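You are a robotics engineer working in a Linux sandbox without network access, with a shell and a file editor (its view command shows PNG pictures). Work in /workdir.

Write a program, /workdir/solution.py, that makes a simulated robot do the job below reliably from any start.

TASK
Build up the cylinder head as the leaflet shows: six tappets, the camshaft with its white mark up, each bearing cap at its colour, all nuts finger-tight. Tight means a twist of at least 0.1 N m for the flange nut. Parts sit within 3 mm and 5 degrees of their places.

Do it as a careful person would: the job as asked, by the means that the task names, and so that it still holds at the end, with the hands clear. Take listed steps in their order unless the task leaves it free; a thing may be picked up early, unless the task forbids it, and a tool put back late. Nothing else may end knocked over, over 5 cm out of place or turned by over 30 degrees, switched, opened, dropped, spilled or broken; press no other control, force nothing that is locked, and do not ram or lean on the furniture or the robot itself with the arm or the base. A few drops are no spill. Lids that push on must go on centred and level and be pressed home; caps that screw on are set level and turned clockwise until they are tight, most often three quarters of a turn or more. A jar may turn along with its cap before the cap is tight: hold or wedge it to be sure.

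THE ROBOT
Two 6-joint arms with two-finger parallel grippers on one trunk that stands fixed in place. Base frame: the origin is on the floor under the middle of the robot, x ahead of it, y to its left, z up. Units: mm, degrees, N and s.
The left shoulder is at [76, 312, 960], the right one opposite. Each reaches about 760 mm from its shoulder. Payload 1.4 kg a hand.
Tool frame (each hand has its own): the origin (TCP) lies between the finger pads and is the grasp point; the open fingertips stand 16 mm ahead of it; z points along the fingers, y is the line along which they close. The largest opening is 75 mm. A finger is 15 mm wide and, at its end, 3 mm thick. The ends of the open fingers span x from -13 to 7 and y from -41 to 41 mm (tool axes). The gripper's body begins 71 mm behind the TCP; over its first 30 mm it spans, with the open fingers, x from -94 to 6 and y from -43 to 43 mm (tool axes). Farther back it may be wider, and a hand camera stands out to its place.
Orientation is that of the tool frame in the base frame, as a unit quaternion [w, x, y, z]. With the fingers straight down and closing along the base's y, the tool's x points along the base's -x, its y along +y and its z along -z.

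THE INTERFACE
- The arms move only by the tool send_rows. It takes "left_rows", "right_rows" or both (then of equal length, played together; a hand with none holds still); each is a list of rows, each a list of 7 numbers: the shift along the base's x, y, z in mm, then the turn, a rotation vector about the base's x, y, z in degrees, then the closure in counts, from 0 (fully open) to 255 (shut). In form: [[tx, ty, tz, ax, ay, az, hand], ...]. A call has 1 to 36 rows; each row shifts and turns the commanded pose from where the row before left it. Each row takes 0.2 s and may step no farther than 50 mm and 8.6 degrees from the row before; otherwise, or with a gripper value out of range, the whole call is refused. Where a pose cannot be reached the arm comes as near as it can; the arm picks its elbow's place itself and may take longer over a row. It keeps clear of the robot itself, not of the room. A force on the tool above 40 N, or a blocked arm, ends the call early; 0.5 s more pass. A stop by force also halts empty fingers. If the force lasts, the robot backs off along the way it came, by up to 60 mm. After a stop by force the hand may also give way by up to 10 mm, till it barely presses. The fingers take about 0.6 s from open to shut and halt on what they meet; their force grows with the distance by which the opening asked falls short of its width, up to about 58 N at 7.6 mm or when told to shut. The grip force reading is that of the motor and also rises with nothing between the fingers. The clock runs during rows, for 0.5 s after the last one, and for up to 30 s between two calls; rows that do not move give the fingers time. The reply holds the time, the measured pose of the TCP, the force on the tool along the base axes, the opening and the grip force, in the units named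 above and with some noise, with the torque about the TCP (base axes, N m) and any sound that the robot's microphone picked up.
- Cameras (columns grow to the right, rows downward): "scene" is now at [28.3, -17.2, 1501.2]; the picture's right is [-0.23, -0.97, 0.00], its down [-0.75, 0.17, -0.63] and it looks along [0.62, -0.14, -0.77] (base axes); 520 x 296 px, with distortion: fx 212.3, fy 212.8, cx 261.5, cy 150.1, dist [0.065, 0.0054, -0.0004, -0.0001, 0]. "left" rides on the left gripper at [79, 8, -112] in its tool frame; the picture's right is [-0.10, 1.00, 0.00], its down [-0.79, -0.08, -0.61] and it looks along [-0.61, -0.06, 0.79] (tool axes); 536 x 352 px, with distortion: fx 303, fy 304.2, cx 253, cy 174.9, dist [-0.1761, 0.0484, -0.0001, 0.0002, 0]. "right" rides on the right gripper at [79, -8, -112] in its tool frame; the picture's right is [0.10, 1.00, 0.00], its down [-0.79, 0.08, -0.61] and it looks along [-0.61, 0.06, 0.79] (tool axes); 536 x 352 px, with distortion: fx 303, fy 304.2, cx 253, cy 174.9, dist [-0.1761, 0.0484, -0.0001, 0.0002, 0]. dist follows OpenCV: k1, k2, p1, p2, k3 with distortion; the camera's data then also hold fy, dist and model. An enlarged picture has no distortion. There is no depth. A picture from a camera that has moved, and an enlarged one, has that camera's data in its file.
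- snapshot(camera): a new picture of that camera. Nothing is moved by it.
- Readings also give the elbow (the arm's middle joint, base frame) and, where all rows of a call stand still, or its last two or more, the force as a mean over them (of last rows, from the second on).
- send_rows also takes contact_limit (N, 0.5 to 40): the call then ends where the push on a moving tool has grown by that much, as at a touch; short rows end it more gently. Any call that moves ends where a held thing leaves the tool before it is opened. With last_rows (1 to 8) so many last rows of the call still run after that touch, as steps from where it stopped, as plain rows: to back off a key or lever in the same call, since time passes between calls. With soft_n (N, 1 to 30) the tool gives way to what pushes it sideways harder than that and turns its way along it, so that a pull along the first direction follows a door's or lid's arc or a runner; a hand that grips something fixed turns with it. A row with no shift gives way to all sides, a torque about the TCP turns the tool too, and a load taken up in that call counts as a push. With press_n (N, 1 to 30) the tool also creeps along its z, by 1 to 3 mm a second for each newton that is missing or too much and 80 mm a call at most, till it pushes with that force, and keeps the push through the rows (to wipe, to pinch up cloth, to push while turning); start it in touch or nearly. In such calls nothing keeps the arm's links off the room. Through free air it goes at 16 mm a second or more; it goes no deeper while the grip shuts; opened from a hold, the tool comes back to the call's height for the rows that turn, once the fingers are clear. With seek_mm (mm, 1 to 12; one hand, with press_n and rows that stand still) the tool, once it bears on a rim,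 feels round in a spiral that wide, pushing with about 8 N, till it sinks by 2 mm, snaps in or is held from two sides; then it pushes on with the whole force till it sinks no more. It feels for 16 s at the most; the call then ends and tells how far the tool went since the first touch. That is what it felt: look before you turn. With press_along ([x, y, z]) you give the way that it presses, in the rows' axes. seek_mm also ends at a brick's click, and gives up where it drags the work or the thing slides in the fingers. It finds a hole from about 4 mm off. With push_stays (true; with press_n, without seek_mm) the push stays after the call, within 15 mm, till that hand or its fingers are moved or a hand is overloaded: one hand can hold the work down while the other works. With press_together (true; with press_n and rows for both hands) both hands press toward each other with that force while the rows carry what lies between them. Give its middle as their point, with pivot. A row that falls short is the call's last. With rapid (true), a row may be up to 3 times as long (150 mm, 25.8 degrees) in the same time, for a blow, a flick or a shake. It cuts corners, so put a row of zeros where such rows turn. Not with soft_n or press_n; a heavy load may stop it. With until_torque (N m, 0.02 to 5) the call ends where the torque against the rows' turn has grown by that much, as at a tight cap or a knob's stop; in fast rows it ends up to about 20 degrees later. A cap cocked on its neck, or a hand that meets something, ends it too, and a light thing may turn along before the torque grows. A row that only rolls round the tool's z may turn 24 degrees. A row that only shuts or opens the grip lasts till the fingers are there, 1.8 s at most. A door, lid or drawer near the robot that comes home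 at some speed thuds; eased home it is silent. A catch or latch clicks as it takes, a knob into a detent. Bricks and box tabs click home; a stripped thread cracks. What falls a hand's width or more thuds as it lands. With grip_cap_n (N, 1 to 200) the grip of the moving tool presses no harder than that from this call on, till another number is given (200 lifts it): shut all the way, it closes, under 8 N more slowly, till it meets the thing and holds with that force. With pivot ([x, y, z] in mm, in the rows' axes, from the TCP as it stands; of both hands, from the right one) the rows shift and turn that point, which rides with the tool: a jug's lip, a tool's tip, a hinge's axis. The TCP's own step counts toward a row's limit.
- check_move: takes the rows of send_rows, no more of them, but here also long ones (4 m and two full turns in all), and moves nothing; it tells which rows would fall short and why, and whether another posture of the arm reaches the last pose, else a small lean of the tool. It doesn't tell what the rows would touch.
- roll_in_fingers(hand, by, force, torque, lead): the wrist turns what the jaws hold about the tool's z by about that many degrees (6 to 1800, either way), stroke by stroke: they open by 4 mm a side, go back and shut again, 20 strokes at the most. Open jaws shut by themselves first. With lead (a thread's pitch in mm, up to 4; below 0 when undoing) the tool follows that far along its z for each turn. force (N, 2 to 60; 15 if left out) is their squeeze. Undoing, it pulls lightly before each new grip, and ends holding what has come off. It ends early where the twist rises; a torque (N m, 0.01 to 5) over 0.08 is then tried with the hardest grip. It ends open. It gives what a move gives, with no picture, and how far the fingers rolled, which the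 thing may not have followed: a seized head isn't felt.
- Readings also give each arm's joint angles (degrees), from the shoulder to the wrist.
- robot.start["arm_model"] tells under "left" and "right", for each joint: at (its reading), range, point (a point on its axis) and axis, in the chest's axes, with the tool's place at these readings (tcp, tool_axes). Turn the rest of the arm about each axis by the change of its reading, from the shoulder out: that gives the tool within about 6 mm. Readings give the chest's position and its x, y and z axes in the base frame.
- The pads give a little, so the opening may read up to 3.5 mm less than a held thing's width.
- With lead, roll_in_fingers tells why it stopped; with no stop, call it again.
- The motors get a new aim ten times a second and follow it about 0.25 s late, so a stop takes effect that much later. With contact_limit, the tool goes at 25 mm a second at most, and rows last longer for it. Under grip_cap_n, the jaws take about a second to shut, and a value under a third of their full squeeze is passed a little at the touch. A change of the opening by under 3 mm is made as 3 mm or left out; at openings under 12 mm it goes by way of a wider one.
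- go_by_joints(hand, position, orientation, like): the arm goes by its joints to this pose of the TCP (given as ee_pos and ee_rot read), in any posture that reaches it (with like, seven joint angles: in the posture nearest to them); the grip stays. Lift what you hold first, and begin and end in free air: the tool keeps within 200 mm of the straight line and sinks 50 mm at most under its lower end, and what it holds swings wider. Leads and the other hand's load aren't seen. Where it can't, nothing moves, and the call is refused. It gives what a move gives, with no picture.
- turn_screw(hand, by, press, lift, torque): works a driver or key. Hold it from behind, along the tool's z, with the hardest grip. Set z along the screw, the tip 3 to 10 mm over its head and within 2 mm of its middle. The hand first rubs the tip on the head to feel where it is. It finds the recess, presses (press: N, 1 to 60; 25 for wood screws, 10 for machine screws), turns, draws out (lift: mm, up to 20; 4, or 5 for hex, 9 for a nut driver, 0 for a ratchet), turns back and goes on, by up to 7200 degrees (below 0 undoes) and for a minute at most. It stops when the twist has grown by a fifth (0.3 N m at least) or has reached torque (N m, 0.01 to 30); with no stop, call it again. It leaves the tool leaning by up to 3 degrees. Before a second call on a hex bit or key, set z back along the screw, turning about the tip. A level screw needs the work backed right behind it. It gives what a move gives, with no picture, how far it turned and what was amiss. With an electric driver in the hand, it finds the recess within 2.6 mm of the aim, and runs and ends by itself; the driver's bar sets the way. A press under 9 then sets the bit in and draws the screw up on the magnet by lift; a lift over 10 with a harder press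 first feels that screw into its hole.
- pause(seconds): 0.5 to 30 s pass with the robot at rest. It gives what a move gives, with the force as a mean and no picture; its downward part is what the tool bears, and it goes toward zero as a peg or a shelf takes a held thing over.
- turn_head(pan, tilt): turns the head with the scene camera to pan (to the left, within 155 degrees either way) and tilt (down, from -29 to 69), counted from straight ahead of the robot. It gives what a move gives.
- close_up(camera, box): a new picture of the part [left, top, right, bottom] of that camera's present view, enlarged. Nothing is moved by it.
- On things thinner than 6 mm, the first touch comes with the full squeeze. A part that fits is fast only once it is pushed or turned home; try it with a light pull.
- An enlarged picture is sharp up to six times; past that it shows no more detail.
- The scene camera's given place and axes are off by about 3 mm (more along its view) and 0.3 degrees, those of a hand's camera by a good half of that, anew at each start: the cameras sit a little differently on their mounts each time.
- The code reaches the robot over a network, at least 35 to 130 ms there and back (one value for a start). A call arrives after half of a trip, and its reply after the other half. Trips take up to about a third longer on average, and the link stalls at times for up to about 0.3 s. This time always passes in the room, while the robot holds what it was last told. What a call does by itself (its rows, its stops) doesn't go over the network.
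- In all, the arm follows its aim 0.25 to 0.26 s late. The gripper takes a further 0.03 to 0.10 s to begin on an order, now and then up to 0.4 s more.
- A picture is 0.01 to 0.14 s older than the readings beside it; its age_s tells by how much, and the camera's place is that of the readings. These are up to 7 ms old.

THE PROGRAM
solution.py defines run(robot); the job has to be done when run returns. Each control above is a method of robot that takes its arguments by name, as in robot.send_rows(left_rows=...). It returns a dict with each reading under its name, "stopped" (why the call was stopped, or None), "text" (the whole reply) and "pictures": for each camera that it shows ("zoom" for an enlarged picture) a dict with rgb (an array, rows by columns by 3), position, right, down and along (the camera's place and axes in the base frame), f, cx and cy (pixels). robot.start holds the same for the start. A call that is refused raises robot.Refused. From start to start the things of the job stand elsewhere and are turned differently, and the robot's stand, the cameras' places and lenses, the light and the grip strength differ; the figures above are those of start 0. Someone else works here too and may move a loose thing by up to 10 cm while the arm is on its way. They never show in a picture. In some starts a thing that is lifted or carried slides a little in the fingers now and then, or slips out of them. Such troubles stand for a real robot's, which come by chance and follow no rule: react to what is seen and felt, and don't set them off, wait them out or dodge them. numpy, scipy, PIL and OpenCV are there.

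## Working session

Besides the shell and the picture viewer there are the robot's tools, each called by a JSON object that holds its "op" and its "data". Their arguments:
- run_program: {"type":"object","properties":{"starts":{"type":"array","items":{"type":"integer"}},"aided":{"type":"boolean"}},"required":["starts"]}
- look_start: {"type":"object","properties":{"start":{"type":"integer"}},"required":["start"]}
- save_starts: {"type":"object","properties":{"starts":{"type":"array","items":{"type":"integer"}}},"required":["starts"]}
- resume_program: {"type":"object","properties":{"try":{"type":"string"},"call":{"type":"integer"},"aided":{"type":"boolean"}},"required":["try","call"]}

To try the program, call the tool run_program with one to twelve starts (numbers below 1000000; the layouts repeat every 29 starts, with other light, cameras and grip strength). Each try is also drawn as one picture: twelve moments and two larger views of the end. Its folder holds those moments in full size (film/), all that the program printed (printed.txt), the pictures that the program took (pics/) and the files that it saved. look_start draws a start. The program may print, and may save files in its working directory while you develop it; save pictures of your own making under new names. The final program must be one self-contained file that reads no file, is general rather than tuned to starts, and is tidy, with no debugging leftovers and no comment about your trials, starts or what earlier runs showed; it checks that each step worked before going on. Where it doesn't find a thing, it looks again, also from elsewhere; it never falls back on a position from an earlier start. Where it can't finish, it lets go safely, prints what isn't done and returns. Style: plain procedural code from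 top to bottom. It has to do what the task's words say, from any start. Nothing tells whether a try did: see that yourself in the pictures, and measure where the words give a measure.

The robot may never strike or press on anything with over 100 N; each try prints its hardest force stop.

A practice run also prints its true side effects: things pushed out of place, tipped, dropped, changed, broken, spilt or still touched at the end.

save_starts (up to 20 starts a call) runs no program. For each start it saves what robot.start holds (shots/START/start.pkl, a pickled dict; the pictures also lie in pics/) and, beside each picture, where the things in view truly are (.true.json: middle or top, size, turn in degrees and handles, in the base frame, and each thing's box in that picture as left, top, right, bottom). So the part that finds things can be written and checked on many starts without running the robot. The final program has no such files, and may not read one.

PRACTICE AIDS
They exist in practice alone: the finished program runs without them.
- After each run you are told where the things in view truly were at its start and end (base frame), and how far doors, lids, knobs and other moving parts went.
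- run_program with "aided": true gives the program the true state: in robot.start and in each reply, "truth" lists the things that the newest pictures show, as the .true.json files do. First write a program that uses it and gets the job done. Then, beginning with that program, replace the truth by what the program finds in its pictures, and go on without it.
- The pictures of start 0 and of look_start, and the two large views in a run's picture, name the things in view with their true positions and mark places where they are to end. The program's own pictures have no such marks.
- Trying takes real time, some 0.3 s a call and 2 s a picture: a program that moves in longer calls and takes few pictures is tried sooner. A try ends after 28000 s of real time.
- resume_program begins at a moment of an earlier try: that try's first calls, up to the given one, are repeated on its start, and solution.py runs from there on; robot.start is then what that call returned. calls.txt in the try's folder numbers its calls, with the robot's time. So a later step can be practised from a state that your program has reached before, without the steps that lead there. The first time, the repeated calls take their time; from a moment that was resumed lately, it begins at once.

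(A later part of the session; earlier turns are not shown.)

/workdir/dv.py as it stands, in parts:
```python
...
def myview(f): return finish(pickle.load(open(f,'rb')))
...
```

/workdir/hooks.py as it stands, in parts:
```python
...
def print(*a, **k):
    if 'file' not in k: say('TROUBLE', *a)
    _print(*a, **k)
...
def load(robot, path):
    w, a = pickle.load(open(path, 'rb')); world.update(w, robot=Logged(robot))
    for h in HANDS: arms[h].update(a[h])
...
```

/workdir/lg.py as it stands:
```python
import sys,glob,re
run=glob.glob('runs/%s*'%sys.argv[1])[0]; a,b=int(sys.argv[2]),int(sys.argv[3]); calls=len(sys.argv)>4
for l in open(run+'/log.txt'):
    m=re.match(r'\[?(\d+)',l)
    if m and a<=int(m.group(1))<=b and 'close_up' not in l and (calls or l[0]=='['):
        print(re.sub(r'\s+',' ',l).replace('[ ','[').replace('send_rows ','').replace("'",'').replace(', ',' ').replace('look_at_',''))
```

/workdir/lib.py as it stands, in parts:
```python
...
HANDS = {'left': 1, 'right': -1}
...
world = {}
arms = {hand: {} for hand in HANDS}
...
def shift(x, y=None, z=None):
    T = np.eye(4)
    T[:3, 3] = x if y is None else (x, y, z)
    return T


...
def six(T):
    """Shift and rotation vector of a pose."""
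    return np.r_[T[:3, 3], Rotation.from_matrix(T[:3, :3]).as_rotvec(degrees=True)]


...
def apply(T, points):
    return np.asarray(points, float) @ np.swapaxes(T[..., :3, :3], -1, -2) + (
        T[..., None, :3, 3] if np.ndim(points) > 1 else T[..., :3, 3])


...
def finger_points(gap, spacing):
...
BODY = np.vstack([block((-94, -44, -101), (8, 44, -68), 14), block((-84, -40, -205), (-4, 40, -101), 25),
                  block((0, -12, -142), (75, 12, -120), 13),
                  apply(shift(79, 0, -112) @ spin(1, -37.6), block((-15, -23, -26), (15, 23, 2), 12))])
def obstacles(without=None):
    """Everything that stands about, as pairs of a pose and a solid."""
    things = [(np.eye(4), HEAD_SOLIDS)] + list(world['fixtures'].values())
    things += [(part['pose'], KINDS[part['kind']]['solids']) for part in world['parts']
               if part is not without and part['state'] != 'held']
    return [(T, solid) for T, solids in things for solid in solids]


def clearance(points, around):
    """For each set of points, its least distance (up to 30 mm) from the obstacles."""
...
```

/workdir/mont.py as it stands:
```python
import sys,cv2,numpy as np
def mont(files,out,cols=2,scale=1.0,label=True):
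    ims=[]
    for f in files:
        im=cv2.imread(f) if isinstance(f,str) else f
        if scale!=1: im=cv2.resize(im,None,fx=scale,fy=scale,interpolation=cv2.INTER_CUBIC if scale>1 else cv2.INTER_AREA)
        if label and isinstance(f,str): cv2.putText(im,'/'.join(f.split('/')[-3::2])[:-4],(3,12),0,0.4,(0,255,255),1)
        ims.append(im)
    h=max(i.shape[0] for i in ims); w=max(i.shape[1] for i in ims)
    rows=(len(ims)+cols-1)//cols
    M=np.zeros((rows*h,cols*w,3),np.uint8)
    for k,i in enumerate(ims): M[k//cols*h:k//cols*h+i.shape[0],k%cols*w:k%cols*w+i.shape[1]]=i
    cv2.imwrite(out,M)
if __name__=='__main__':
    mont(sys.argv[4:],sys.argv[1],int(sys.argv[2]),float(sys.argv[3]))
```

{"op": "run_program", "data": {"starts": [60,62,65,70]}}

```text
start 60: the program ran to its end; ended at 2760 s after 1186 calls; force stops 0; side effects: none; picture: runs/031_start60/film.png
truly, at the start (base frame, mm): bucket tappet middle [380.0, 216.0, 752.0], turned -10.0 degrees; bucket tappet middle [391.0, 313.0, 752.0], turned -40.0 degrees; bucket tappet middle [323.0, 373.0, 752.0], turned 35.0 degrees; bucket tappet middle [429.0, 257.0, 752.0], turned -99.0 degrees; bucket tappet middle [588.0, 260.0, 752.0], turned 17.0 degrees; bucket tappet middle [505.0, 313.0, 752.0], turned 106.0 degrees; camshaft middle [266.0, -230.0, 775.0], turned -97.0 degrees; red-marked bearing cap middle [459.0, -261.0, 749.0], turned -144.0 degrees; yellow-marked bearing cap middle [611.0, -363.0, 749.0], turned 130.0 degrees; blue-marked bearing cap middle [535.0, -219.0, 749.0], turned 164.0 degrees; flange nut middle [278.0, 191.0, 745.0], turned -119.0 degrees; flange nut middle [270.0, 261.0, 745.0], turned -46.0 degrees; flange nut middle [250.0, 357.0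, 745.0], turned 82.0 degrees; flange nut middle [237.0, 129.0, 745.0], turned -69.0 degrees; flange nut middle [328.0, 210.0, 745.0], turned 6.0 degrees; flange nut middle [302.0, 312.0, 745.0], turned -121.0 degrees
truly, at the end (base frame, mm): bucket tappet middle [475.0, 60.0, 828.0], turned -141.0 degrees; bucket tappet middle [475.0, -60.0, 828.0], turned -49.0 degrees; bucket tappet middle [475.0, 100.0, 828.0], turned 46.0 degrees; bucket tappet middle [475.0, -20.0, 828.0], turned -66.0 degrees; bucket tappet middle [475.0, 20.0, 828.0], turned -51.0 degrees; bucket tappet middle [475.0, -100.0, 828.0], turned 166.0 degrees; camshaft middle [475.0, 13.0, 855.0], turned -90.0 degrees; red-marked bearing cap middle [475.0, 80.0, 864.0], turned -89.0 degrees; yellow-marked bearing cap middle [475.0, 0.0, 864.0], turned 90.0 degrees; blue-marked bearing cap middle [475.0, -80.0, 864.0], turned 90.0 degrees; flange nut middle [499.0, 0.0, 879.0], turned -168.0 degrees; flange nut middle [451.0, 80.0, 879.0], turned -162.0 degrees; flange nut middle [451.0, -80.0, 879.0], turned -88.0 degrees; flange nut middle [499.0, -80.0, 879.0], turned -128.0 degrees; flange nut middle [451.0, 0.0, 879.0], turned 42.0 degrees; flange nut middle [499.0, 80.0, 879.0], turned 130.0 degrees
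At the tappet: the tappet is not where it was
The head is built up and all nuts are tight.

start 62: the program ran to its end; ended at 2852 s after 1215 calls; force stops 0; side effects: none; picture: runs/031_start62/film.png
truly, at the start (base frame, mm): bucket tappet middle [349.0, 199.0, 752.0], turned -13.0 degrees; bucket tappet middle [350.0, 287.0, 752.0], turned 101.0 degrees; bucket tappet middle [416.0, 474.0, 752.0], turned -85.0 degrees; bucket tappet middle [597.0, 281.0, 752.0], turned -149.0 degrees; bucket tappet middle [523.0, 266.0, 752.0], turned -137.0 degrees; bucket tappet middle [648.0, 364.0, 752.0], turned 41.0 degrees; camshaft middle [349.0, -215.0, 775.0], turned -86.0 degrees; red-marked bearing cap middle [622.0, -274.0, 749.0], turned 25.0 degrees; yellow-marked bearing cap middle [479.0, -326.0, 749.0], turned -44.0 degrees; blue-marked bearing cap middle [523.0, -204.0, 749.0], turned 153.0 degrees; flange nut middle [355.0, 245.0, 745.0], turned 151.0 degrees; flange nut middle [280.0, 230.0, 745.0], turned -32.0 degrees; flange nut middle [279.0, 313.0, 745.0], turned -122.0 degrees; flange nut middle [425.0, 236.0, 745.0], turned -63.0 degrees; flange nut middle [433.0, 303.0, 745.0], turned -89.0 degrees; flange nut middle [300.0, 405.0, 745.0], turned 164.0 degrees
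truly, at the end (base frame, mm): bucket tappet middle [525.0, 150.0, 828.0], turned 167.0 degrees; bucket tappet middle [525.0, 30.0, 828.0], turned 121.0 degrees; bucket tappet middle [525.0, 110.0, 828.0], turned 154.0 degrees; bucket tappet middle [525.0, 70.0, 828.0], turned 129.0 degrees; bucket tappet middle [525.0, -10.0, 828.0], turned -147.0 degrees; bucket tappet middle [525.0, -50.0, 828.0], turned 111.0 degrees; camshaft middle [525.0, 63.0, 855.0], turned -90.0 degrees; red-marked bearing cap middle [525.0, 130.0, 864.0], turned -90.0 degrees; yellow-marked bearing cap middle [525.0, 50.0, 864.0], turned -90.0 degrees; blue-marked bearing cap middle [525.0, -30.0, 864.0], turned 90.0 degrees; flange nut middle [501.0, 50.0, 879.0], turned 174.0 degrees; flange nut middle [549.0, -30.0, 879.0], turned -60.0 degrees; flange nut middle [501.0, -30.0, 879.0], turned -95.0 degrees; flange nut middle [549.0, 130.0, 879.0], turned -48.0 degrees; flange nut middle [549.0, 50.0, 879.0], turned -178.0 degrees; flange nut middle [501.0, 130.0, 879.0], turned 48.0 degrees
The head is built up and all nuts are tight.

start 65: the program ran to its end; ended at 2258 s after 1259 calls; force stops 1, the hardest at 40 N; side effects: none; picture: runs/031_start65/film.png
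truly, at the start (base frame, mm): bucket tappet middle [516.0, 140.0, 752.0], turned -49.0 degrees; bucket tappet middle [535.0, 205.0, 752.0], turned -27.0 degrees; bucket tappet middle [450.0, 368.0, 752.0], turned 49.0 degrees; bucket tappet middle [669.0, 71.0, 752.0], turned 48.0 degrees; bucket tappet middle [680.0, 141.0, 752.0], turned -37.0 degrees; bucket tappet middle [739.0, 195.0, 752.0], turned 123.0 degrees; camshaft middle [318.0, -358.0, 775.0], turned -97.0 degrees; red-marked bearing cap middle [490.0, -398.0, 749.0], turned 105.0 degrees; yellow-marked bearing cap middle [535.0, -551.0, 749.0], turned 28.0 degrees; blue-marked bearing cap middle [423.0, -307.0, 749.0], turned 16.0 degrees; flange nut middle [368.0, 131.0, 745.0], turned -109.0 degrees; flange nut middle [346.0, 175.0, 745.0], turned 41.0 degrees; flange nut middle [489.0, 260.0, 745.0], turned 70.0 degrees; flange nut middle [428.0, 62.0, 745.0], turned 37.0 degrees; flange nut middle [375.0, 30.0, 745.0], turned -72.0 degrees; flange nut middle [320.0, 320.0, 745.0], turned -113.0 degrees
truly, at the end (base frame, mm): bucket tappet middle [405.0, -38.0, 753.0], turned -40.0 degrees; bucket tappet middle [525.0, 0.0, 828.0], turned -77.0 degrees; bucket tappet middle [316.0, -3.0, 752.0], turned 5.0 degrees; bucket tappet middle [669.0, 71.0, 752.0], turned 48.0 degrees; bucket tappet middle [680.0, 141.0, 752.0], turned -37.0 degrees; bucket tappet middle [739.0, 195.0, 752.0], turned 123.0 degrees; camshaft middle [318.0, -358.0, 775.0], turned -97.0 degrees; red-marked bearing cap middle [490.0, -398.0, 749.0], turned 105.0 degrees; yellow-marked bearing cap middle [535.0, -551.0, 749.0], turned 28.0 degrees; blue-marked bearing cap middle [423.0, -307.0, 749.0], turned 16.0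 degrees; flange nut middle [368.0, 131.0, 745.0], turned -109.0 degrees; flange nut middle [346.0, 175.0, 745.0], turned 41.0 degrees; flange nut middle [489.0, 260.0, 745.0], turned 70.0 degrees; flange nut middle [428.0, 62.0, 745.0], turned 37.0 degrees; flange nut middle [375.0, 30.0, 745.0], turned -72.0 degrees; flange nut middle [320.0, 320.0, 745.0], turned -113.0 degrees
At the tappet: the tappet is not where it was
At the tappet: the tappet does not go in
At the tappet: the tappet does not go in
At the tappet: the tappet does not go in
At the tappet: the tappet has slipped out
At the tappet: the tappet does not go in
At the tappet: the right arm did not get there: stopped in row 3 (right hand): the force on the tool passed its limit at 40 N (the readings are from after the stop); the commanded pose is now the measured one
At the tappet: the tappet does not go in
At the tappet: the tappet does not go in
At the tappet: the tappet does not go in
At the tappet: the tappet does not go in
At the tappet: the tappet does not go in
At the tappet: the tappet does not go in
At the tappet: the tappet does not go in
At the tappet: the tappet does not go in
At the tappet: the tappet does not go in
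Giving up: the tappet could not be fitted
Not done: the tappet at (0, 60) on the head
Not done: the tappet at (0, 20) on the head
Not done: the tappet at (0, -20) on the head
Not done: the tappet at (0, -60) on the head
Not done: the tappet at (0, -100) on the head
Not done: the camshaft at (0, 0) on the head
Not done: the red cap at (0, 80) on the head
Not done: the yellow cap at (0, 0) on the head
Not done: the blue cap at (0, -80) on the head
Not done: the nut at (24, 0) on the head
Not done: the nut at (-24, 0) on the head
Not done: the nut at (24, 80) on the head
Not done: the nut at (-24, 80) on the head
Not done: the nut at (24, -80) on the head
Not done: the nut at (-24, -80) on the head

start 70: the program ran to its end; ended at 3437 s after 1483 calls; force stops 0; side effects: none; picture: runs/031_start70/film.png
truly, at the start (base frame, mm): bucket tappet middle [396.0, 158.0, 752.0], turned -35.0 degrees; bucket tappet middle [487.0, 259.0, 752.0], turned -10.0 degrees; bucket tappet middle [544.0, 256.0, 752.0], turned 25.0 degrees; bucket tappet middle [525.0, 201.0, 752.0], turned -169.0 degrees; bucket tappet middle [612.0, 230.0, 752.0], turned -69.0 degrees; bucket tappet middle [535.0, 344.0, 752.0], turned 161.0 degrees; camshaft middle [421.0, -314.0, 775.0], turned -95.0 degrees; red-marked bearing cap middle [602.0, -332.0, 749.0], turned -113.0 degrees; yellow-marked bearing cap middle [555.0, -406.0, 749.0], turned -40.0 degrees; blue-marked bearing cap middle [573.0, -223.0, 749.0], turned -12.0 degrees; flange nut middle [328.0, 191.0, 745.0], turned -86.0 degrees; flange nut middle [334.0, 150.0, 745.0], turned -40.0 degrees; flange nut middle [373.0, 394.0, 745.0], turned 145.0 degrees; flange nut middle [296.0, 23.0, 745.0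], turned -128.0 degrees; flange nut middle [311.0, 111.0, 745.0], turned 130.0 degrees; flange nut middle [346.0, 299.0, 745.0], turned -176.0 degrees
truly, at the end (base frame, mm): bucket tappet middle [525.0, 60.0, 828.0], turned -33.0 degrees; bucket tappet middle [525.0, -20.0, 828.0], turned 24.0 degrees; bucket tappet middle [525.0, -60.0, 828.0], turned 45.0 degrees; bucket tappet middle [525.0, -100.0, 828.0], turned 120.0 degrees; bucket tappet middle [525.0, 20.0, 828.0], turned -142.0 degrees; bucket tappet middle [525.0, 100.0, 828.0], turned 41.0 degrees; camshaft middle [525.0, 14.0, 855.0], turned -90.0 degrees; red-marked bearing cap middle [525.0, 80.0, 864.0], turned 91.0 degrees; yellow-marked bearing cap middle [525.0, 0.0, 864.0], turned -90.0 degrees; blue-marked bearing cap middle [525.0, -80.0, 864.0], turned -91.0 degrees; flange nut middle [549.0, -80.0, 879.0], turned -124.0 degrees; flange nut middle [501.0, 80.0, 879.0], turned -5.0 degrees; flange nut middle [549.0, 80.0, 879.0], turned -168.0 degrees; flange nut middle [549.0, 0.0, 879.0], turned -52.0 degrees; flange nut middle [501.0, 0.0, 879.0], turned 107.0 degrees; flange nut middle [501.0, -80.0, 879.0], turned -137.0 degrees
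At the tappet: the right hand does not see the head
At the tappet: the tappet does not go in
At the tappet: the right hand does not see the head
The head is built up and all nuts are tight.
```

```bash
cd /workdir && ./py dig.py 031_start65 && ./py dig.py 031_start70 && ls runs/031_start60
```

```text
# runs/031_start65
[37] tappet [9. 305.] -> [0. 100.] left az -40 tilt 45 >az-90 s7 Lw | z-10.8
[69] tappet [-10. 239.] -> [0. 60.] left az -30 tilt 30 via [-208. -11.] cpu 4 !![73]At the tappet: the tappet is not where it was | None
[86] tappet [-37. 297.] -> [0. 60.] left az -50 tilt 30 via [-208. -11.] cpu 4 D
[104] tappet [-208. -14.] -> [0. 60.] right az 110 tilt -10 >az-90 s7 LwwLwwLww !![168]At the tappet: the tappet does not go in D | None
[188] tappet [-160. 42.] -> [0. 60.] right az 120 tilt -10 >az-90 s7 LwwLwwLww !![241]At the tappet: the tappet does not go in D | None
[261] tappet [-159. 43.] -> [0. 60.] right az 120 tilt -10 >az-90 s7 LwwLwwLww !![325]At the tappet: the tappet does not go in D | None
[345] tappet [-163. 39.] -> [0. 60.] right az 120 tilt -10 >az-90 s7 !![355]At the tappet: the tappet has slipped out | None
[368] tappet [-76. 467.] -> [0. 60.] left az 60 tilt 30 via [-208. -11.] cpu 4 D
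[385] tappet [-208. -13.] -> [0. 60.] right az 110 tilt -10 >az-90 s7 LwwLwwLww !![444]At the tappet: the tappet does not go in D | None
[465] tappet [-202. 95.] -> [0. 60.] right az 130 tilt -10 >az-90 s7 !![482]At the tappet: the right arm did not get there: stopped in row 3 (right hand): the force on the tool passed it D | None
[502] tappet [-161. 41.] -> [0. 60.] right az 60 tilt -10 >az-90 s4 LwwLwwLww !![592]At the tappet: the tappet does not go in D | None
[614] tappet [-203. 99.] -> [0. 60.] right az 130 tilt -10 >az-90 s7 LwwLwwLww !![663]At the tappet: the tappet does not go in D | None
[683] tappet [-163. 37.] -> [0. 60.] right az 120 tilt -10 >az-90 s7 LwwLwwLww !![733]At the tappet: the tappet does not go in D | None
[753] tappet [-206. 94.] -> [0. 60.] right az -40 tilt -10 >az-90 s7 LwwLwwLww !![804]At the tappet: the tappet does not go in D | None
[824] tappet [-205. 95.] -> [0. 60.] right az 130 tilt -10 >az-90 s7 LwwLwwLww !![886]At the tappet: the tappet does not go in D | None
[907] tappet [-163. 43.] -> [0. 60.] right az 120 tilt -10 >az-90 s7 LwwLwwLww !![982]At the tappet: the tappet does not go in D | None
[1002] tappet [-161. 40.] -> [0. 60.] right az 120 tilt -10 >az-90 s7 LwwLwwLww !![1056]At the tappet: the tappet does not go in D | None
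[1077] tappet [-204. 93.] -> [0. 60.] right az 130 tilt -10 >az-90 s7 LwwLwwLww !![1130]At the tappet: the tappet does not go in D | None
[1151] tappet [-209. 96.] -> [0. 60.] right az -40 tilt -10 >az-90 s7 LwwLwwLww !![1240]At the tappet: the tappet does not go in D !![1259]Giving up: the tappet could not be fitted !![1259]Not done: the tappet at (0, 60) on the head !![1259]Not done: the tappe
# runs/031_start70
[37] tappet [10. 343.] -> [0. 100.] left az 30 tilt 45 >az-90 s7 L | z-10.7
[73] tappet [-129. 158.] -> [0. 60.] left az -90 tilt 10 >az-90 s7 L | z-11.3
[104] tappet [87. 230.] -> [0. 20.] left az -10 tilt 38 >az-80 s7 Lw | z-11.2
[136] tappet [-37. 259.] -> [0. -20.] right az 50 tilt 55 >az90 s4 LwwLww !![206]At the tappet: the right hand does not see the head D | None
[227] tappet [-47. 257.] -> [0. -20.] right az 50 tilt 55 >az-40 s-2 LwwLwwLww !![308]At the tappet: the tappet does not go in D | None
[329] tappet [-43. 259.] -> [0. -20.] right az 50 tilt 55 >az90 s7 !![347]At the tappet: the right hand does not see the head D | None
[369] tappet [-172. 0.] -> [0. -20.] right az 90 tilt 45 >az90 s7 Lw | z-11.1
[407] tappet [19. 256.] -> [0. -60.] left az -70 tilt 38 >az-50 s4 Lw | z-12.3
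[441] tappet [-0. 201.] -> [0. -100.] left az -70 tilt 30 via [-210. -114.] cpu 5 D
[458] tappet [-211. -117.] -> [0. -100.] right az -31 tilt 0 >az-90 s7 Lw | z-11.8
[502] camshaft [-105. -327.] -> [0. 0.] right az 90 tilt 30 >az0 s7 Lw | z26.2 [0.7, 0.6, 26.2, -0.2, -1.2, -0.1]
[562] red cap [77. -331.] -> [0. 80.] right az -23 tilt 30 via [-165. 51.] D
[582] red cap [-165. 51.] -> [0. 80.] left az -90 tilt 20 >az0 s22 Lw | z26.3
[626] yellow cap [30. -405.] -> [0. 0.] right az 50 tilt 30 >az0 s22 Lw | z27.2
[664] blue cap [48. -223.] -> [0. -80.] right az 78 tilt 30 >az0 s22 Lw | z26.4
[709] nut [-229. 23.] -> [24. 0.] left az -108 tilt 30 >az-30 s2 L | z51.4
[737] right 50 90 -30 | z44.6 | nut z 51.1 52.9 50.0 48.4 47.5 46.5 44.3 43.5 43.8 43.6 43.5 43.7 43.4 43.5
[815] nut [-214. 111.] -> [-24. 0.] right az 58 tilt 30 >az30 s2 Lw | z51.4
[848] left 30 25 -95 | z44.3 | nut z 51.5 51.4 49.9 48.5 47.3 46.1 44.9 44.4 44.2 43.9 43.9 43.9
[914] nut [-152. 393.] -> [24. 80.] left az -51 tilt 30 >az-20 s2 Lw | z50.6
[945] left 30 -40 -90 | z44.1 | nut z 51.6 51.1 50.1 49.0 47.9 46.8 45.8 45.2 45.0 44.8 44.7 44.4 44.4 44.5 44.2 44.2 44.2
[1082] nut [-191. 150.] -> [-24. 80.] left az -82 tilt 20 >az-30 s2 Lw | z52.1
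[1114] left 10 30 -30 | z44.5 | nut z 51.3 51.8 50.2 49.1 47.2 46.7 45.4 44.8 44.7 44.5 44.4 44.3 44.0 43.8
[1263] nut [-197. 191.] -> [24. -80.] right az 61 tilt 30 >az20 s2 L | z51.3
[1293] right 30 85 -35 | z44.3 | nut z 50.9 51.1 49.8 48.6 47.3 46.0 44.8 44.3 44.0 43.8 43.8
[1374] nut [-180. 298.] -> [-24. -80.] left az -70 tilt 30 >az-40 s2 Lw | z51.3
[1414] right 20 85 -35 | z44.9 !![1483]The head is built up and all nuts are tight. | nut z 51.2 51.4 49.8 48.5 47.2 45.9 44.8 44.6 44.1 43.5 43.4 43.4
calls.txt
film
film.png
log.txt
my
pics
printed.txt
say.txt
solution.py
states
```

View /workdir/runs/031_start60/film.png

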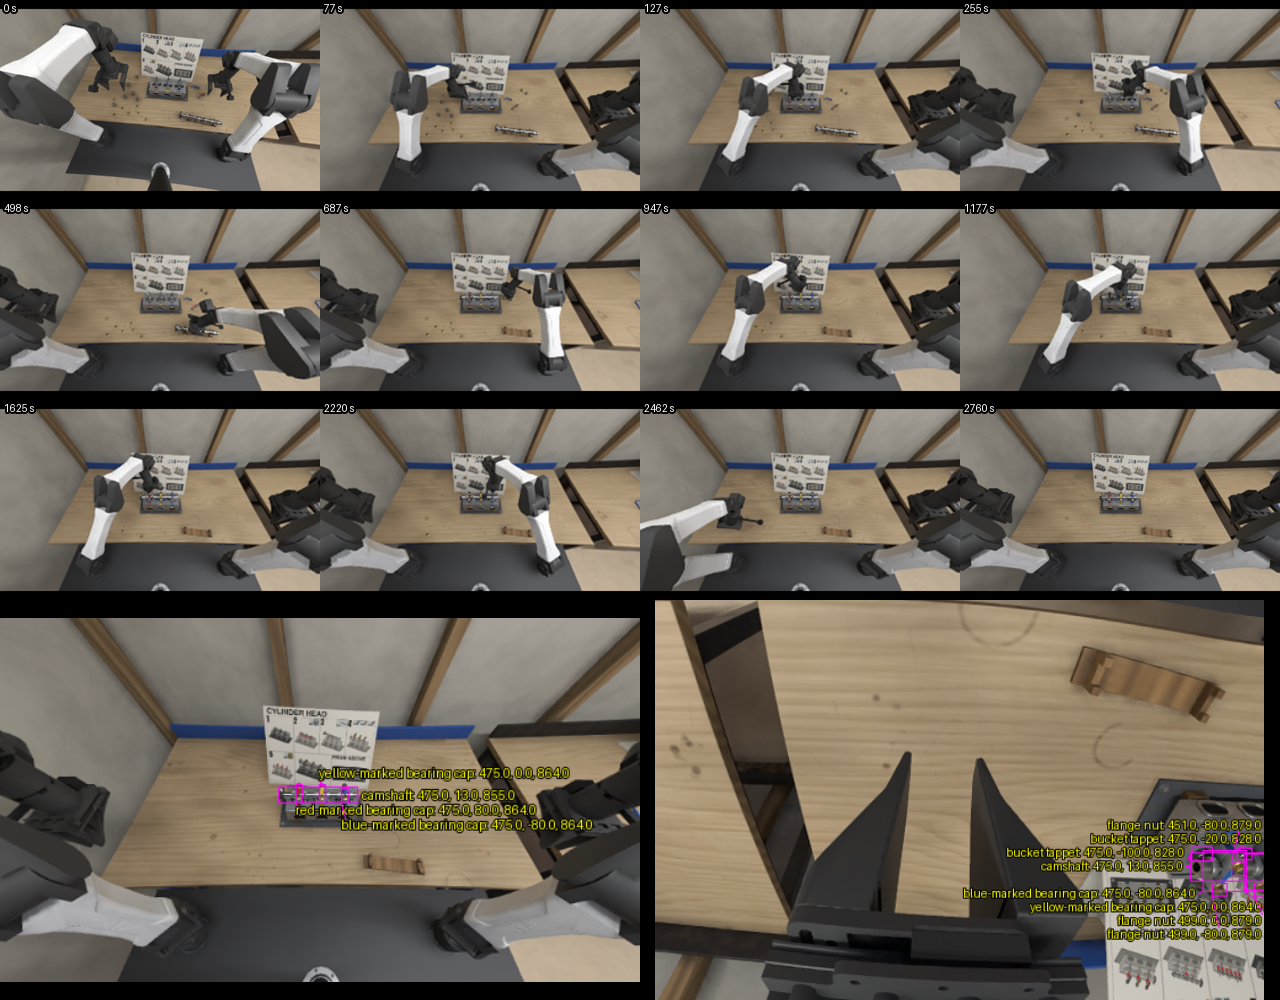

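```bash
cd /workdir && ls -l --time-style=full-iso runs/031_start70/say.txt runs/031_start70/solution.py runs/031_start60/say.txt | cut -c30-100; N=110 ./py lg.py 031_start65 104 168 | grep -v nudge
```

```text
6 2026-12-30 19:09:04.060000807 +0000 runs/031_start60/say.txt
0 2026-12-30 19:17:27.395382360 +0000 runs/031_start70/say.txt
4 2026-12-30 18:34:59.216175812 +0000 runs/031_start70/solution.py
[104] let_go 
[104] put_down 
[104] route ===== tappet [-208. -14.] -> [0. 60.] right az 110 tilt -10 via None 
[111] look_at 0.67 [-205.89 -14.08 -87.44 0. 0. -60.02] 
[113] look_at 0.7 [-206.36 -13.05 -87.27 0. 0. -60.02] 
[114] settle 0.51 [-206.48 -11.14 -58.31] 
[115] set_fingers 24.6 
[117] load 0.61 [-3.71 0.31 28.39] 
[117] pick [2.03 -0.25 28.56 -0.02 -168.49 0.18] 
[117] attitude_for az -90 sink 7 
[121] load 0.68 [-3.63 0.34 28.35] 
[122] sight right 18 0.64 [-0.9 -2.2 -0.3 -0.3 0. -0.3] chi 7.9 q [20. 60. 37. 81. 77. 110.] 
[122] work 0.64 [-2.99 58.72 30.83 -1. -0.02 0. ] 
[124] load 0.6 [-4.1 0.39 28.33] 
[125] sight right 8 0.61 [0.3 -0.2 0.4 0. -0. -0. ] chi 0.5 q [20. 60. 43. 74. 76. 110.] 
[125] work 0.61 [2.76 60.97 12.44 -0.03 -1.05 0. ] 
[128] settle 0.57 [1.53 60.52 6.24 -0.33 -0.18 0. ] 
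[129] load 0.58 [-4.05 0.43 28.3 ] 
[129] sight right 0 0.54 [-0.2 -0.1 -0.1 -0. 0.1 0. ] chi 0.6 q [20. 61. 42. 75. 76. 110.] 
[129] work 0.54 [1.32 60.44 6.16 -0.27 -0.17 0. ] 
[130] land [1.04 60.34 5.45 -0.29 -0.12 0. ] [-0. 2.39 0.27 -0.35 -0.2 -0.02] 
[131] load 0.57 [-4.07 0.42 28.29] 
[131] sight right 0 0.49 [0.1 -0. 0.1 0. -0. -0. ] chi 0.8 q [20. 61. 42. 75. 76. 110.] 
[131] work 0.49 [1.16 60.29 5.58 -0.33 -0.12 0. ] 
[132] work_in [2.03 60.75 5.31 0.03 -0.99 -0. ] [-0.08 2.7 1.64 -0.92 0.67 0.04] 
[133] load 0.55 [-4.19 0.42 28.38] 
[133] sight right 0 0.45 [0.5 0.1 0.6 0. -0.1 -0. ] chi 1.6 q [20. 59. 45. 72. 76. 111.] 
[133] work 0.45 [2.62 60.82 5.83 -0.07 -1.13 0. ] 
[134] work_in [2.79 60.85 5.55 -0.06 -1.12 0. ] [-0.13 3.17 2.15 -0.74 1.26 -0.08] 
[135] load 0.59 [-4.26 0.42 28.45] 
[135] sight right 0 0.44 [-0. 0. -0. -0. -0. 0.] chi 0.1 q [20. 59. 45. 72. 76. 111.] 
[135] work 0.44 [2.79 60.8 5.45 -0.17 -1.05 0. ] 
[137] load 0.64 [-4.16 0.48 28.34] 
[138] sight right 8 0.63 [-0.5 -0.3 -0.3 -0. 0.1 0. ] chi 3.7 q [20. 59. 45. 73. 76. 111.] 
[138] work 0.63 [-1.63 59.88 6.91 -0.11 -0.14 0. ] 
[142] settle 1.03 [1.94 60.43 7.41 -0.08 -0.31 0. ] 
[143] load 0.6 [-4.22 0.46 28.35] 
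[143] sight right 0 0.55 [0.1 -0.2 -0.1 -0. -0. -0. ] chi 0.4 q [20. 60. 44. 73. 76. 112.] 
[143] work 0.55 [2.07 60.13 7.25 -0.16 -0.24 0. ] 
[144] land [2.08 60.13 6.22 -0.19 -0.16 0. ] [-0. 2.41 0.65 -0.56 -0.25 0.02] 
[145] load 0.58 [-4.28 0.45 28.36] 
[145] sight right 0 0.52 [0. 0. 0.2 0. -0. 0. ] chi 0.4 q [20. 60. 44. 73. 76. 112.] 
[145] work 0.52 [2.09 60.1 6.4 -0.3 -0.08 0. ] 
[146] work_in [3.14 60.74 5.49 -0.07 -0.78 0. ] [-0.11 2.59 2.19 -1.23 0.54 -0.95] 
[147] load 0.59 [-4.19 0.45 28.36] 
[147] sight right 0 0.5 [0.4 0.2 0.7 0.1 -0.1 0. ] chi 2.1 q [20. 59. 46. 72. 76. 112.] 
[147] work 0.5 [3.6 61.06 6.18 0.14 -0.99 -0. ] 
[148] work_in [3.93 60.85 5.89 0.05 -1.03 -0. ] [-0.09 3.3 2.19 -0.64 1.3 -0.91] 
[149] load 0.59 [-4.15 0.48 28.33] 
[149] sight right 0 0.41 [0. 0. -0. -0. -0. 0.] chi 0.0 q [20. 59. 46. 72. 76. 112.] 
[149] work 0.41 [3.97 60.9 5.9 0.05 -1.08 -0. ] 
[151] load 0.62 [-4.21 0.5 28.32] 
[152] sight right 8 0.63 [-0.5 -0.2 -0.2 -0.1 0.1 0. ] chi 2.6 q [20. 60. 45. 74. 75. 111.] 
[152] work 0.63 [-1.45 60.53 6.97 -0.12 0.09 -0. ] 
[156] settle 1.51 [2.14 60.96 8.07 -0.09 0.86 -0. ] 
[157] load 0.56 [-4.2 0.46 28.28] 
[157] sight right 0 0.52 [0.1 0.2 -0.1 0. -0. 0. ] chi 0.3 q [20. 60. 43. 74. 75. 115.] 
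[157] work 0.52 [2.19 61.13 8.05 -0.08 0.87 -0. ] 
[161] settle 0.87 [1.79 60.63 6.73 -0.37 -0.09 0. ] 
[162] load 0.58 [-4.25 0.47 28.32] 
[162] sight right 0 0.55 [-0.5 0.3 -0.3 0. 0.1 0.1] chi 2.0 q [20. 60. 43. 74. 76. 111.] 
[162] work 0.55 [1.23 60.94 6.43 -0.45 0.01 -0. ] 
[163] land [1. 60.82 5.29 -0.47 0.05 -0. ] [-0. 2.43 1.27 -0.74 0.03 0.05] 
[164] load 0.57 [-4.31 0.43 28.38] 
[164] sight right 0 0.48 [0.1 0. 0.2 0. -0. -0. ] chi 0.6 q [20. 60. 43. 74. 76. 111.] 
[164] work 0.48 [1.11 60.8 5.37 -0.54 0.07 -0. ] 
[165] work_in [1.57 60.88 5.5 -0.32 -0.56 0. ] [-0.24 2.28 2.7 -2.07 0.71 -0.6 ] 
[166] load 0.59 [-4.37 0.41 28.43] 
[166] sight right 0 0.51 [0.1 0.1 0.5 0. -0.1 0. ] chi 0.8 q [20. 59. 45. 72. 76. 111.] 
[166] work 0.51 [1.66 60.97 5.9 -0.37 -0.52 0. ] 
[167] work_in [1.69 60.66 5.38 -0.44 -0.58 0. ] [-0.24 2.78 3.09 -1.91 1.32 -0.57] 
[168] load 0.58 [-4.45 0.37 28.44] 
[168] sight right 0 0.46 [0. 0.1 0.2 0. -0. 0. ] chi 0.6 q [20. 59. 46. 72. 76. 111.] 
[168] work 0.46 [1.7 60.73 5.58 -0.58 -0.55 0. ] 
[168] TROUBLE At the tappet: the tappet does not go in 
```

```bash
cd /workdir && cat > tmp/a.py <<'E'
from dv import *
st=sorted(glob.glob('runs/031_start65/states/*.pkl'))
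w,a=pickle.load(open(st[-1],'rb')); world.update(w)
for h in HANDS: arms[h].update(a[h])
print('leaflet',six(world['fixtures']['leaflet'][0]))
v=myview('runs/031_start65/my/0131.pkl'); T=v['tool']; print(six(T), v['gap'])
for dz in (0,-6,-12):
  P=shift(0,0,dz)@T
  for nm,pts in (('fing',finger_points(26,2)),('body',BODY)):
    p=apply(P,pts); out=[]
    for o in obstacles():
        c=clearance(p[:,None],[o]) ; k=c.argmin(); out.append((c[k],o[1],pts[k].round(),p[k].round()))
    out.sort(key=lambda o:o[0]); print(dz,nm,out[:2])
E
./py tmp/a.py; cat tmp/w.py; python3 -c "
from PIL import Image
import glob
f=sorted(glob.glob('/workdir/runs/031_start65/film/*'));print(f)"
```

```text
leaflet [168.81 -82.78 -88.69  -0.07  -0.09  -0.78]
[   0.73   58.82   34.   -120.93 -121.63  -11.58] 24.6
0 fing [(np.float32(2.4295769), (-24, 0, 0, 0, 3.9, 0, 57.25), array([-50., -30., -36.]), array([-29.,   2.,  60.])), (np.float32(3.3878422), (24, 80, 8.9, 8.9, 0, 0, 25.9), array([ 6., 16., 15.]), array([17., 68., 20.]))]
0 body [(np.float32(29.826021), (24, -80, 0, 0, 3.9, 0, 57.25), array([-94.,  19., -68.]), array([ 20., -46.,  82.])), (np.float32(29.835276), (-24, -80, 0, 0, 3.9, 0, 57.25), array([-94., -31., -68.]), array([-30., -47.,  83.]))]
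-6 fing [(np.float32(1.2735038), (-24, 0, 0, 0, 3.9, 0, 57.25), array([-50., -30., -36.]), array([-29.,   2.,  54.])), (np.float32(3.3878422), (24, 80, 8.9, 8.9, 0, 0, 25.9), array([ 6., 16., 15.]), array([17., 68., 14.]))]
-6 body [(np.float32(24.052116), (24, 0, 0, 0, 3.9, 0, 57.25), array([-68.,  31., -68.]), array([ 33., -21.,  81.])), (np.float32(24.258575), (-24, 0, 0, 0, 3.9, 0, 57.25), array([-68., -19., -68.]), array([-17., -22.,  82.]))]
-12 fing [(np.float32(1.2735038), (-24, 0, 0, 0, 3.9, 0, 57.25), array([-50., -30., -36.]), array([-29.,   2.,  48.])), (np.float32(3.3878422), (24, 80, 8.9, 8.9, 0, 0, 25.9), array([ 6., 16., 15.]), array([17., 68.,  8.]))]
-12 body [(np.float32(18.10373), (24, 0, 0, 0, 3.9, 0, 57.25), array([-68.,  19., -68.]), array([ 20., -21.,  75.])), (np.float32(18.663967), (-24, 0, 0, 0, 3.9, 0, 57.25), array([-68., -31., -68.]), array([-30., -22.,  76.]))]
# w.py RUN cols n... : views with the head model at the pose they were taken with
from dv import *
import sys
run=glob.glob('runs/%s*'%sys.argv[1])[0]; ns=[int(a) for a in sys.argv[3:]]; cols=int(sys.argv[2])
have=sorted(int(f[-8:-4]) for f in glob.glob(run+'/my/*.pkl'))
ns=[min(have,key=lambda k:abs(k-n)) for n in ns]
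st=sorted(glob.glob(run+'/states/*.pkl')); out=[]
for n in ns:
    w,a=pickle.load(open([f for f in st if int(f[-8:-4])<=n][-1],'rb')); world.update(w)
    out.append(draw(myview(run+"/my/%04d.pkl"%n),[(head_model,np.eye(4))],min(1.3,3/cols),n))
mont(out,'tmp/a.png',cols)
['/workdir/runs/031_start65/film/00_0s.png', '/workdir/runs/031_start65/film/01_49s.png', '/workdir/runs/031_start65/film/02_125s.png', '/workdir/runs/031_start65/film/03_200s.png', '/workdir/runs/031_start65/film/04_312s.png', '/workdir/runs/031_start65/film/05_493s.png', '/workdir/runs/031_start65/film/06_764s.png', '/workdir/runs/031_start65/film/07_948s.png', '/workdir/runs/031_start65/film/08_1177s.png', '/workdir/runs/031_start65/film/09_1458s.png', '/workdir/runs/031_start65/film/10_1898s.png', '/workdir/runs/031_start65/film/11_2258s.png']
```

View /workdir/runs/031_start65/film.png

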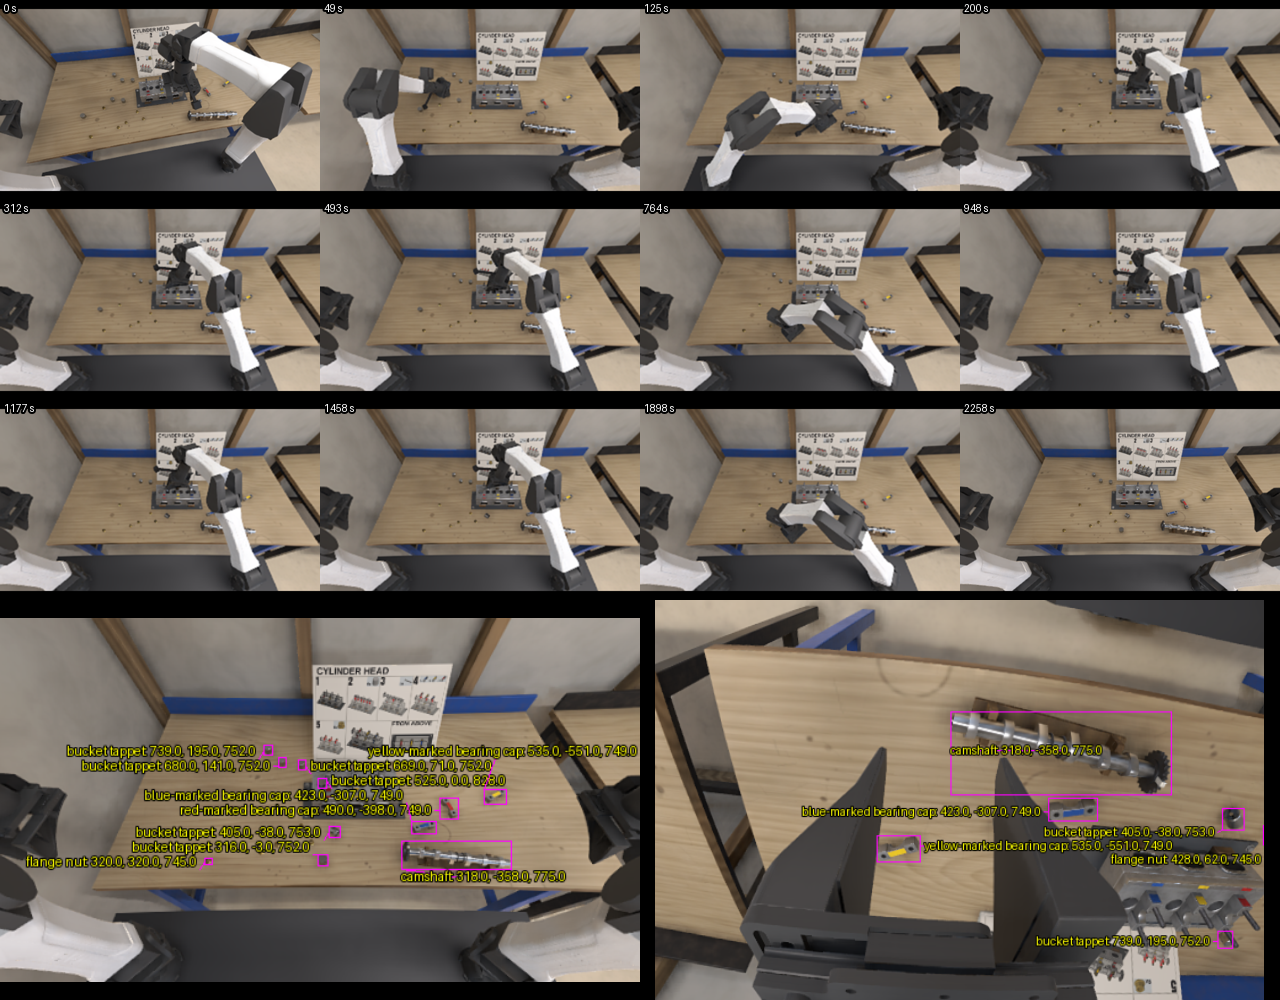

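```bash
cd /workdir && grep -h "sight " runs/031_*/say.txt | awk '{print $5}' | sort -n | awk '{a[NR]=$1} END{for(p=1;p<=20;p++) printf "%s ", a[int(NR*p*p/400)+1>NR?NR:int(NR*p*p/400)+1]; print NR}'; N=200 ./py lg.py 031_start70 136 206 | grep -E "sight|land|work_in|TROUBLE|attitude" | head -24; ./py tmp/w.py 031_start70 2 160 206 345 347; python3 - <<'E'
import json
for t in json.load(open('/workdir/shots/8/pics/000_scene.true.json'))['things']: print(t['name'],end='; ')
E
```

```text
[149] attitude_for az 90 sink 4 
[155] sight right 18 0.44 [2.5 -3.1 0.7 -0.2 0.4 -0.3] chi 27.7 q [19. 48. 68. 39. 41. -60.] 
[158] sight right 8 0.41 [-0.9 1.6 0.8 0. 0.1 0.1] chi 13.3 q [19. 49. 72. 34. 40. -61.] 
[163] sight right 0 0.19 [0. 0. 0. -0. -0. 0.] chi 0.0 q [19. 49. 72. 34. 40. -62.] 
[168] sight right 0 0.18 [0. 0. 0. -0. 0. -0.] chi 0.0 q [19. 49. 72. 34. 39. -62.] 
[173] sight right 0 0.22 [0. 0. 0. -0. -0. -0.] chi 0.0 q [19. 49. 72. 34. 39. -63.] 
[174] land [-1.78 -19.81 10.71 0.26 -0.17 -0. ] [-0.04 2.91 0.29 -0.34 -1.68 -1.7 ] 
[175] sight right 0 0.17 [0. 0. 0. 0. -0. -0.] chi 0.0 q [19. 49. 72. 34. 38. -63.] 
[176] work_in [-0.72 -18.63 10.4 0.91 0.18 0. ] [0.1 3. 2.15 -1.52 1.65 -0.24] 
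[177] sight right 0 0.27 [0. 0. 0. 0. 0. -0.] chi 0.0 q [19. 48. 74. 31. 38. -61.] 
[178] work_in [-0.83 -18.79 10.48 0.63 0.18 0. ] [0.04 3.69 2.36 -0.78 2.19 -0.38] 
[179] sight right 0 0.24 [0. 0. 0. 0. 0. -0.] chi 0.0 q [19. 48. 74. 30. 38. -60.] 
[182] sight right 8 0.42 [0.7 -0.3 -0.2 -0.2 0.1 -0.2] chi 10.7 q [19. 48. 74. 30. 38. -60.] 
[187] sight right 0 0.34 [0. 0. 0. 0. -0. 0.] chi 0.0 q [19. 48. 74. 30. 37. -62.] 
[192] sight right 0 0.22 [0. 0. 0. 0. 0. -0.] chi 0.0 q [19. 48. 74. 31. 36. -64.] 
[197] sight right 0 0.26 [0. 0. 0. -0. -0. 0.] chi 0.0 q [19. 48. 74. 31. 36. -64.] 
[198] land [-0.73 -17.87 13.69 -0.31 -2.14 0.01] [-0.04 3.22 0.35 -0.64 0.79 -1.66] 
[199] sight right 0 0.28 [0. 0. 0. 0. 0. -0.] chi 0.0 q [19. 48. 74. 31. 36. -64.] 
[200] work_in [-0.11 -16.56 13.37 1.14 0.03 0. ] [-0.07 3.42 1.85 -0.91 2.76 -1.23] 
[201] sight right 0 0.25 [0. 0. 0. 0. 0. 0.] chi 0.0 q [19. 48. 76. 26. 35. -59.] 
[202] work_in [1.48 -16.18 14.05 1.31 -0.23 -0. ] [-0.05 4.07 1.97 0.67 3.65 -1.59] 
[203] sight right 0 0.29 [0. 0. 0. 0. 0. -0.] chi 0.0 q [19. 47. 78. 24. 35. -58.] 
[206] sight right 8 0.39 [0. 0. 0. 0. 0. 0.] chi 0.0 q [18. 47. 79. 23. 35. -58.] 
[206] TROUBLE At the tappet: the right hand does not see the head 
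bucket tappet; bucket tappet; bucket tappet; bucket tappet; bucket tappet; bucket tappet; camshaft; red-marked bearing cap; yellow-marked bearing cap; blue-marked bearing cap; flange nut; flange nut; flange nut; flange nut; flange nut; flange nut; awk: cmd. line:1: {a[NR]=$1} END{for(p=1;p<=20;p++) printf "%s ", a[int(NR*p*p/400)+1>NR?NR:int(NR*p*p/400)+1]; print NR}
awk: cmd. line:1:                                                                    ^ syntax error
```

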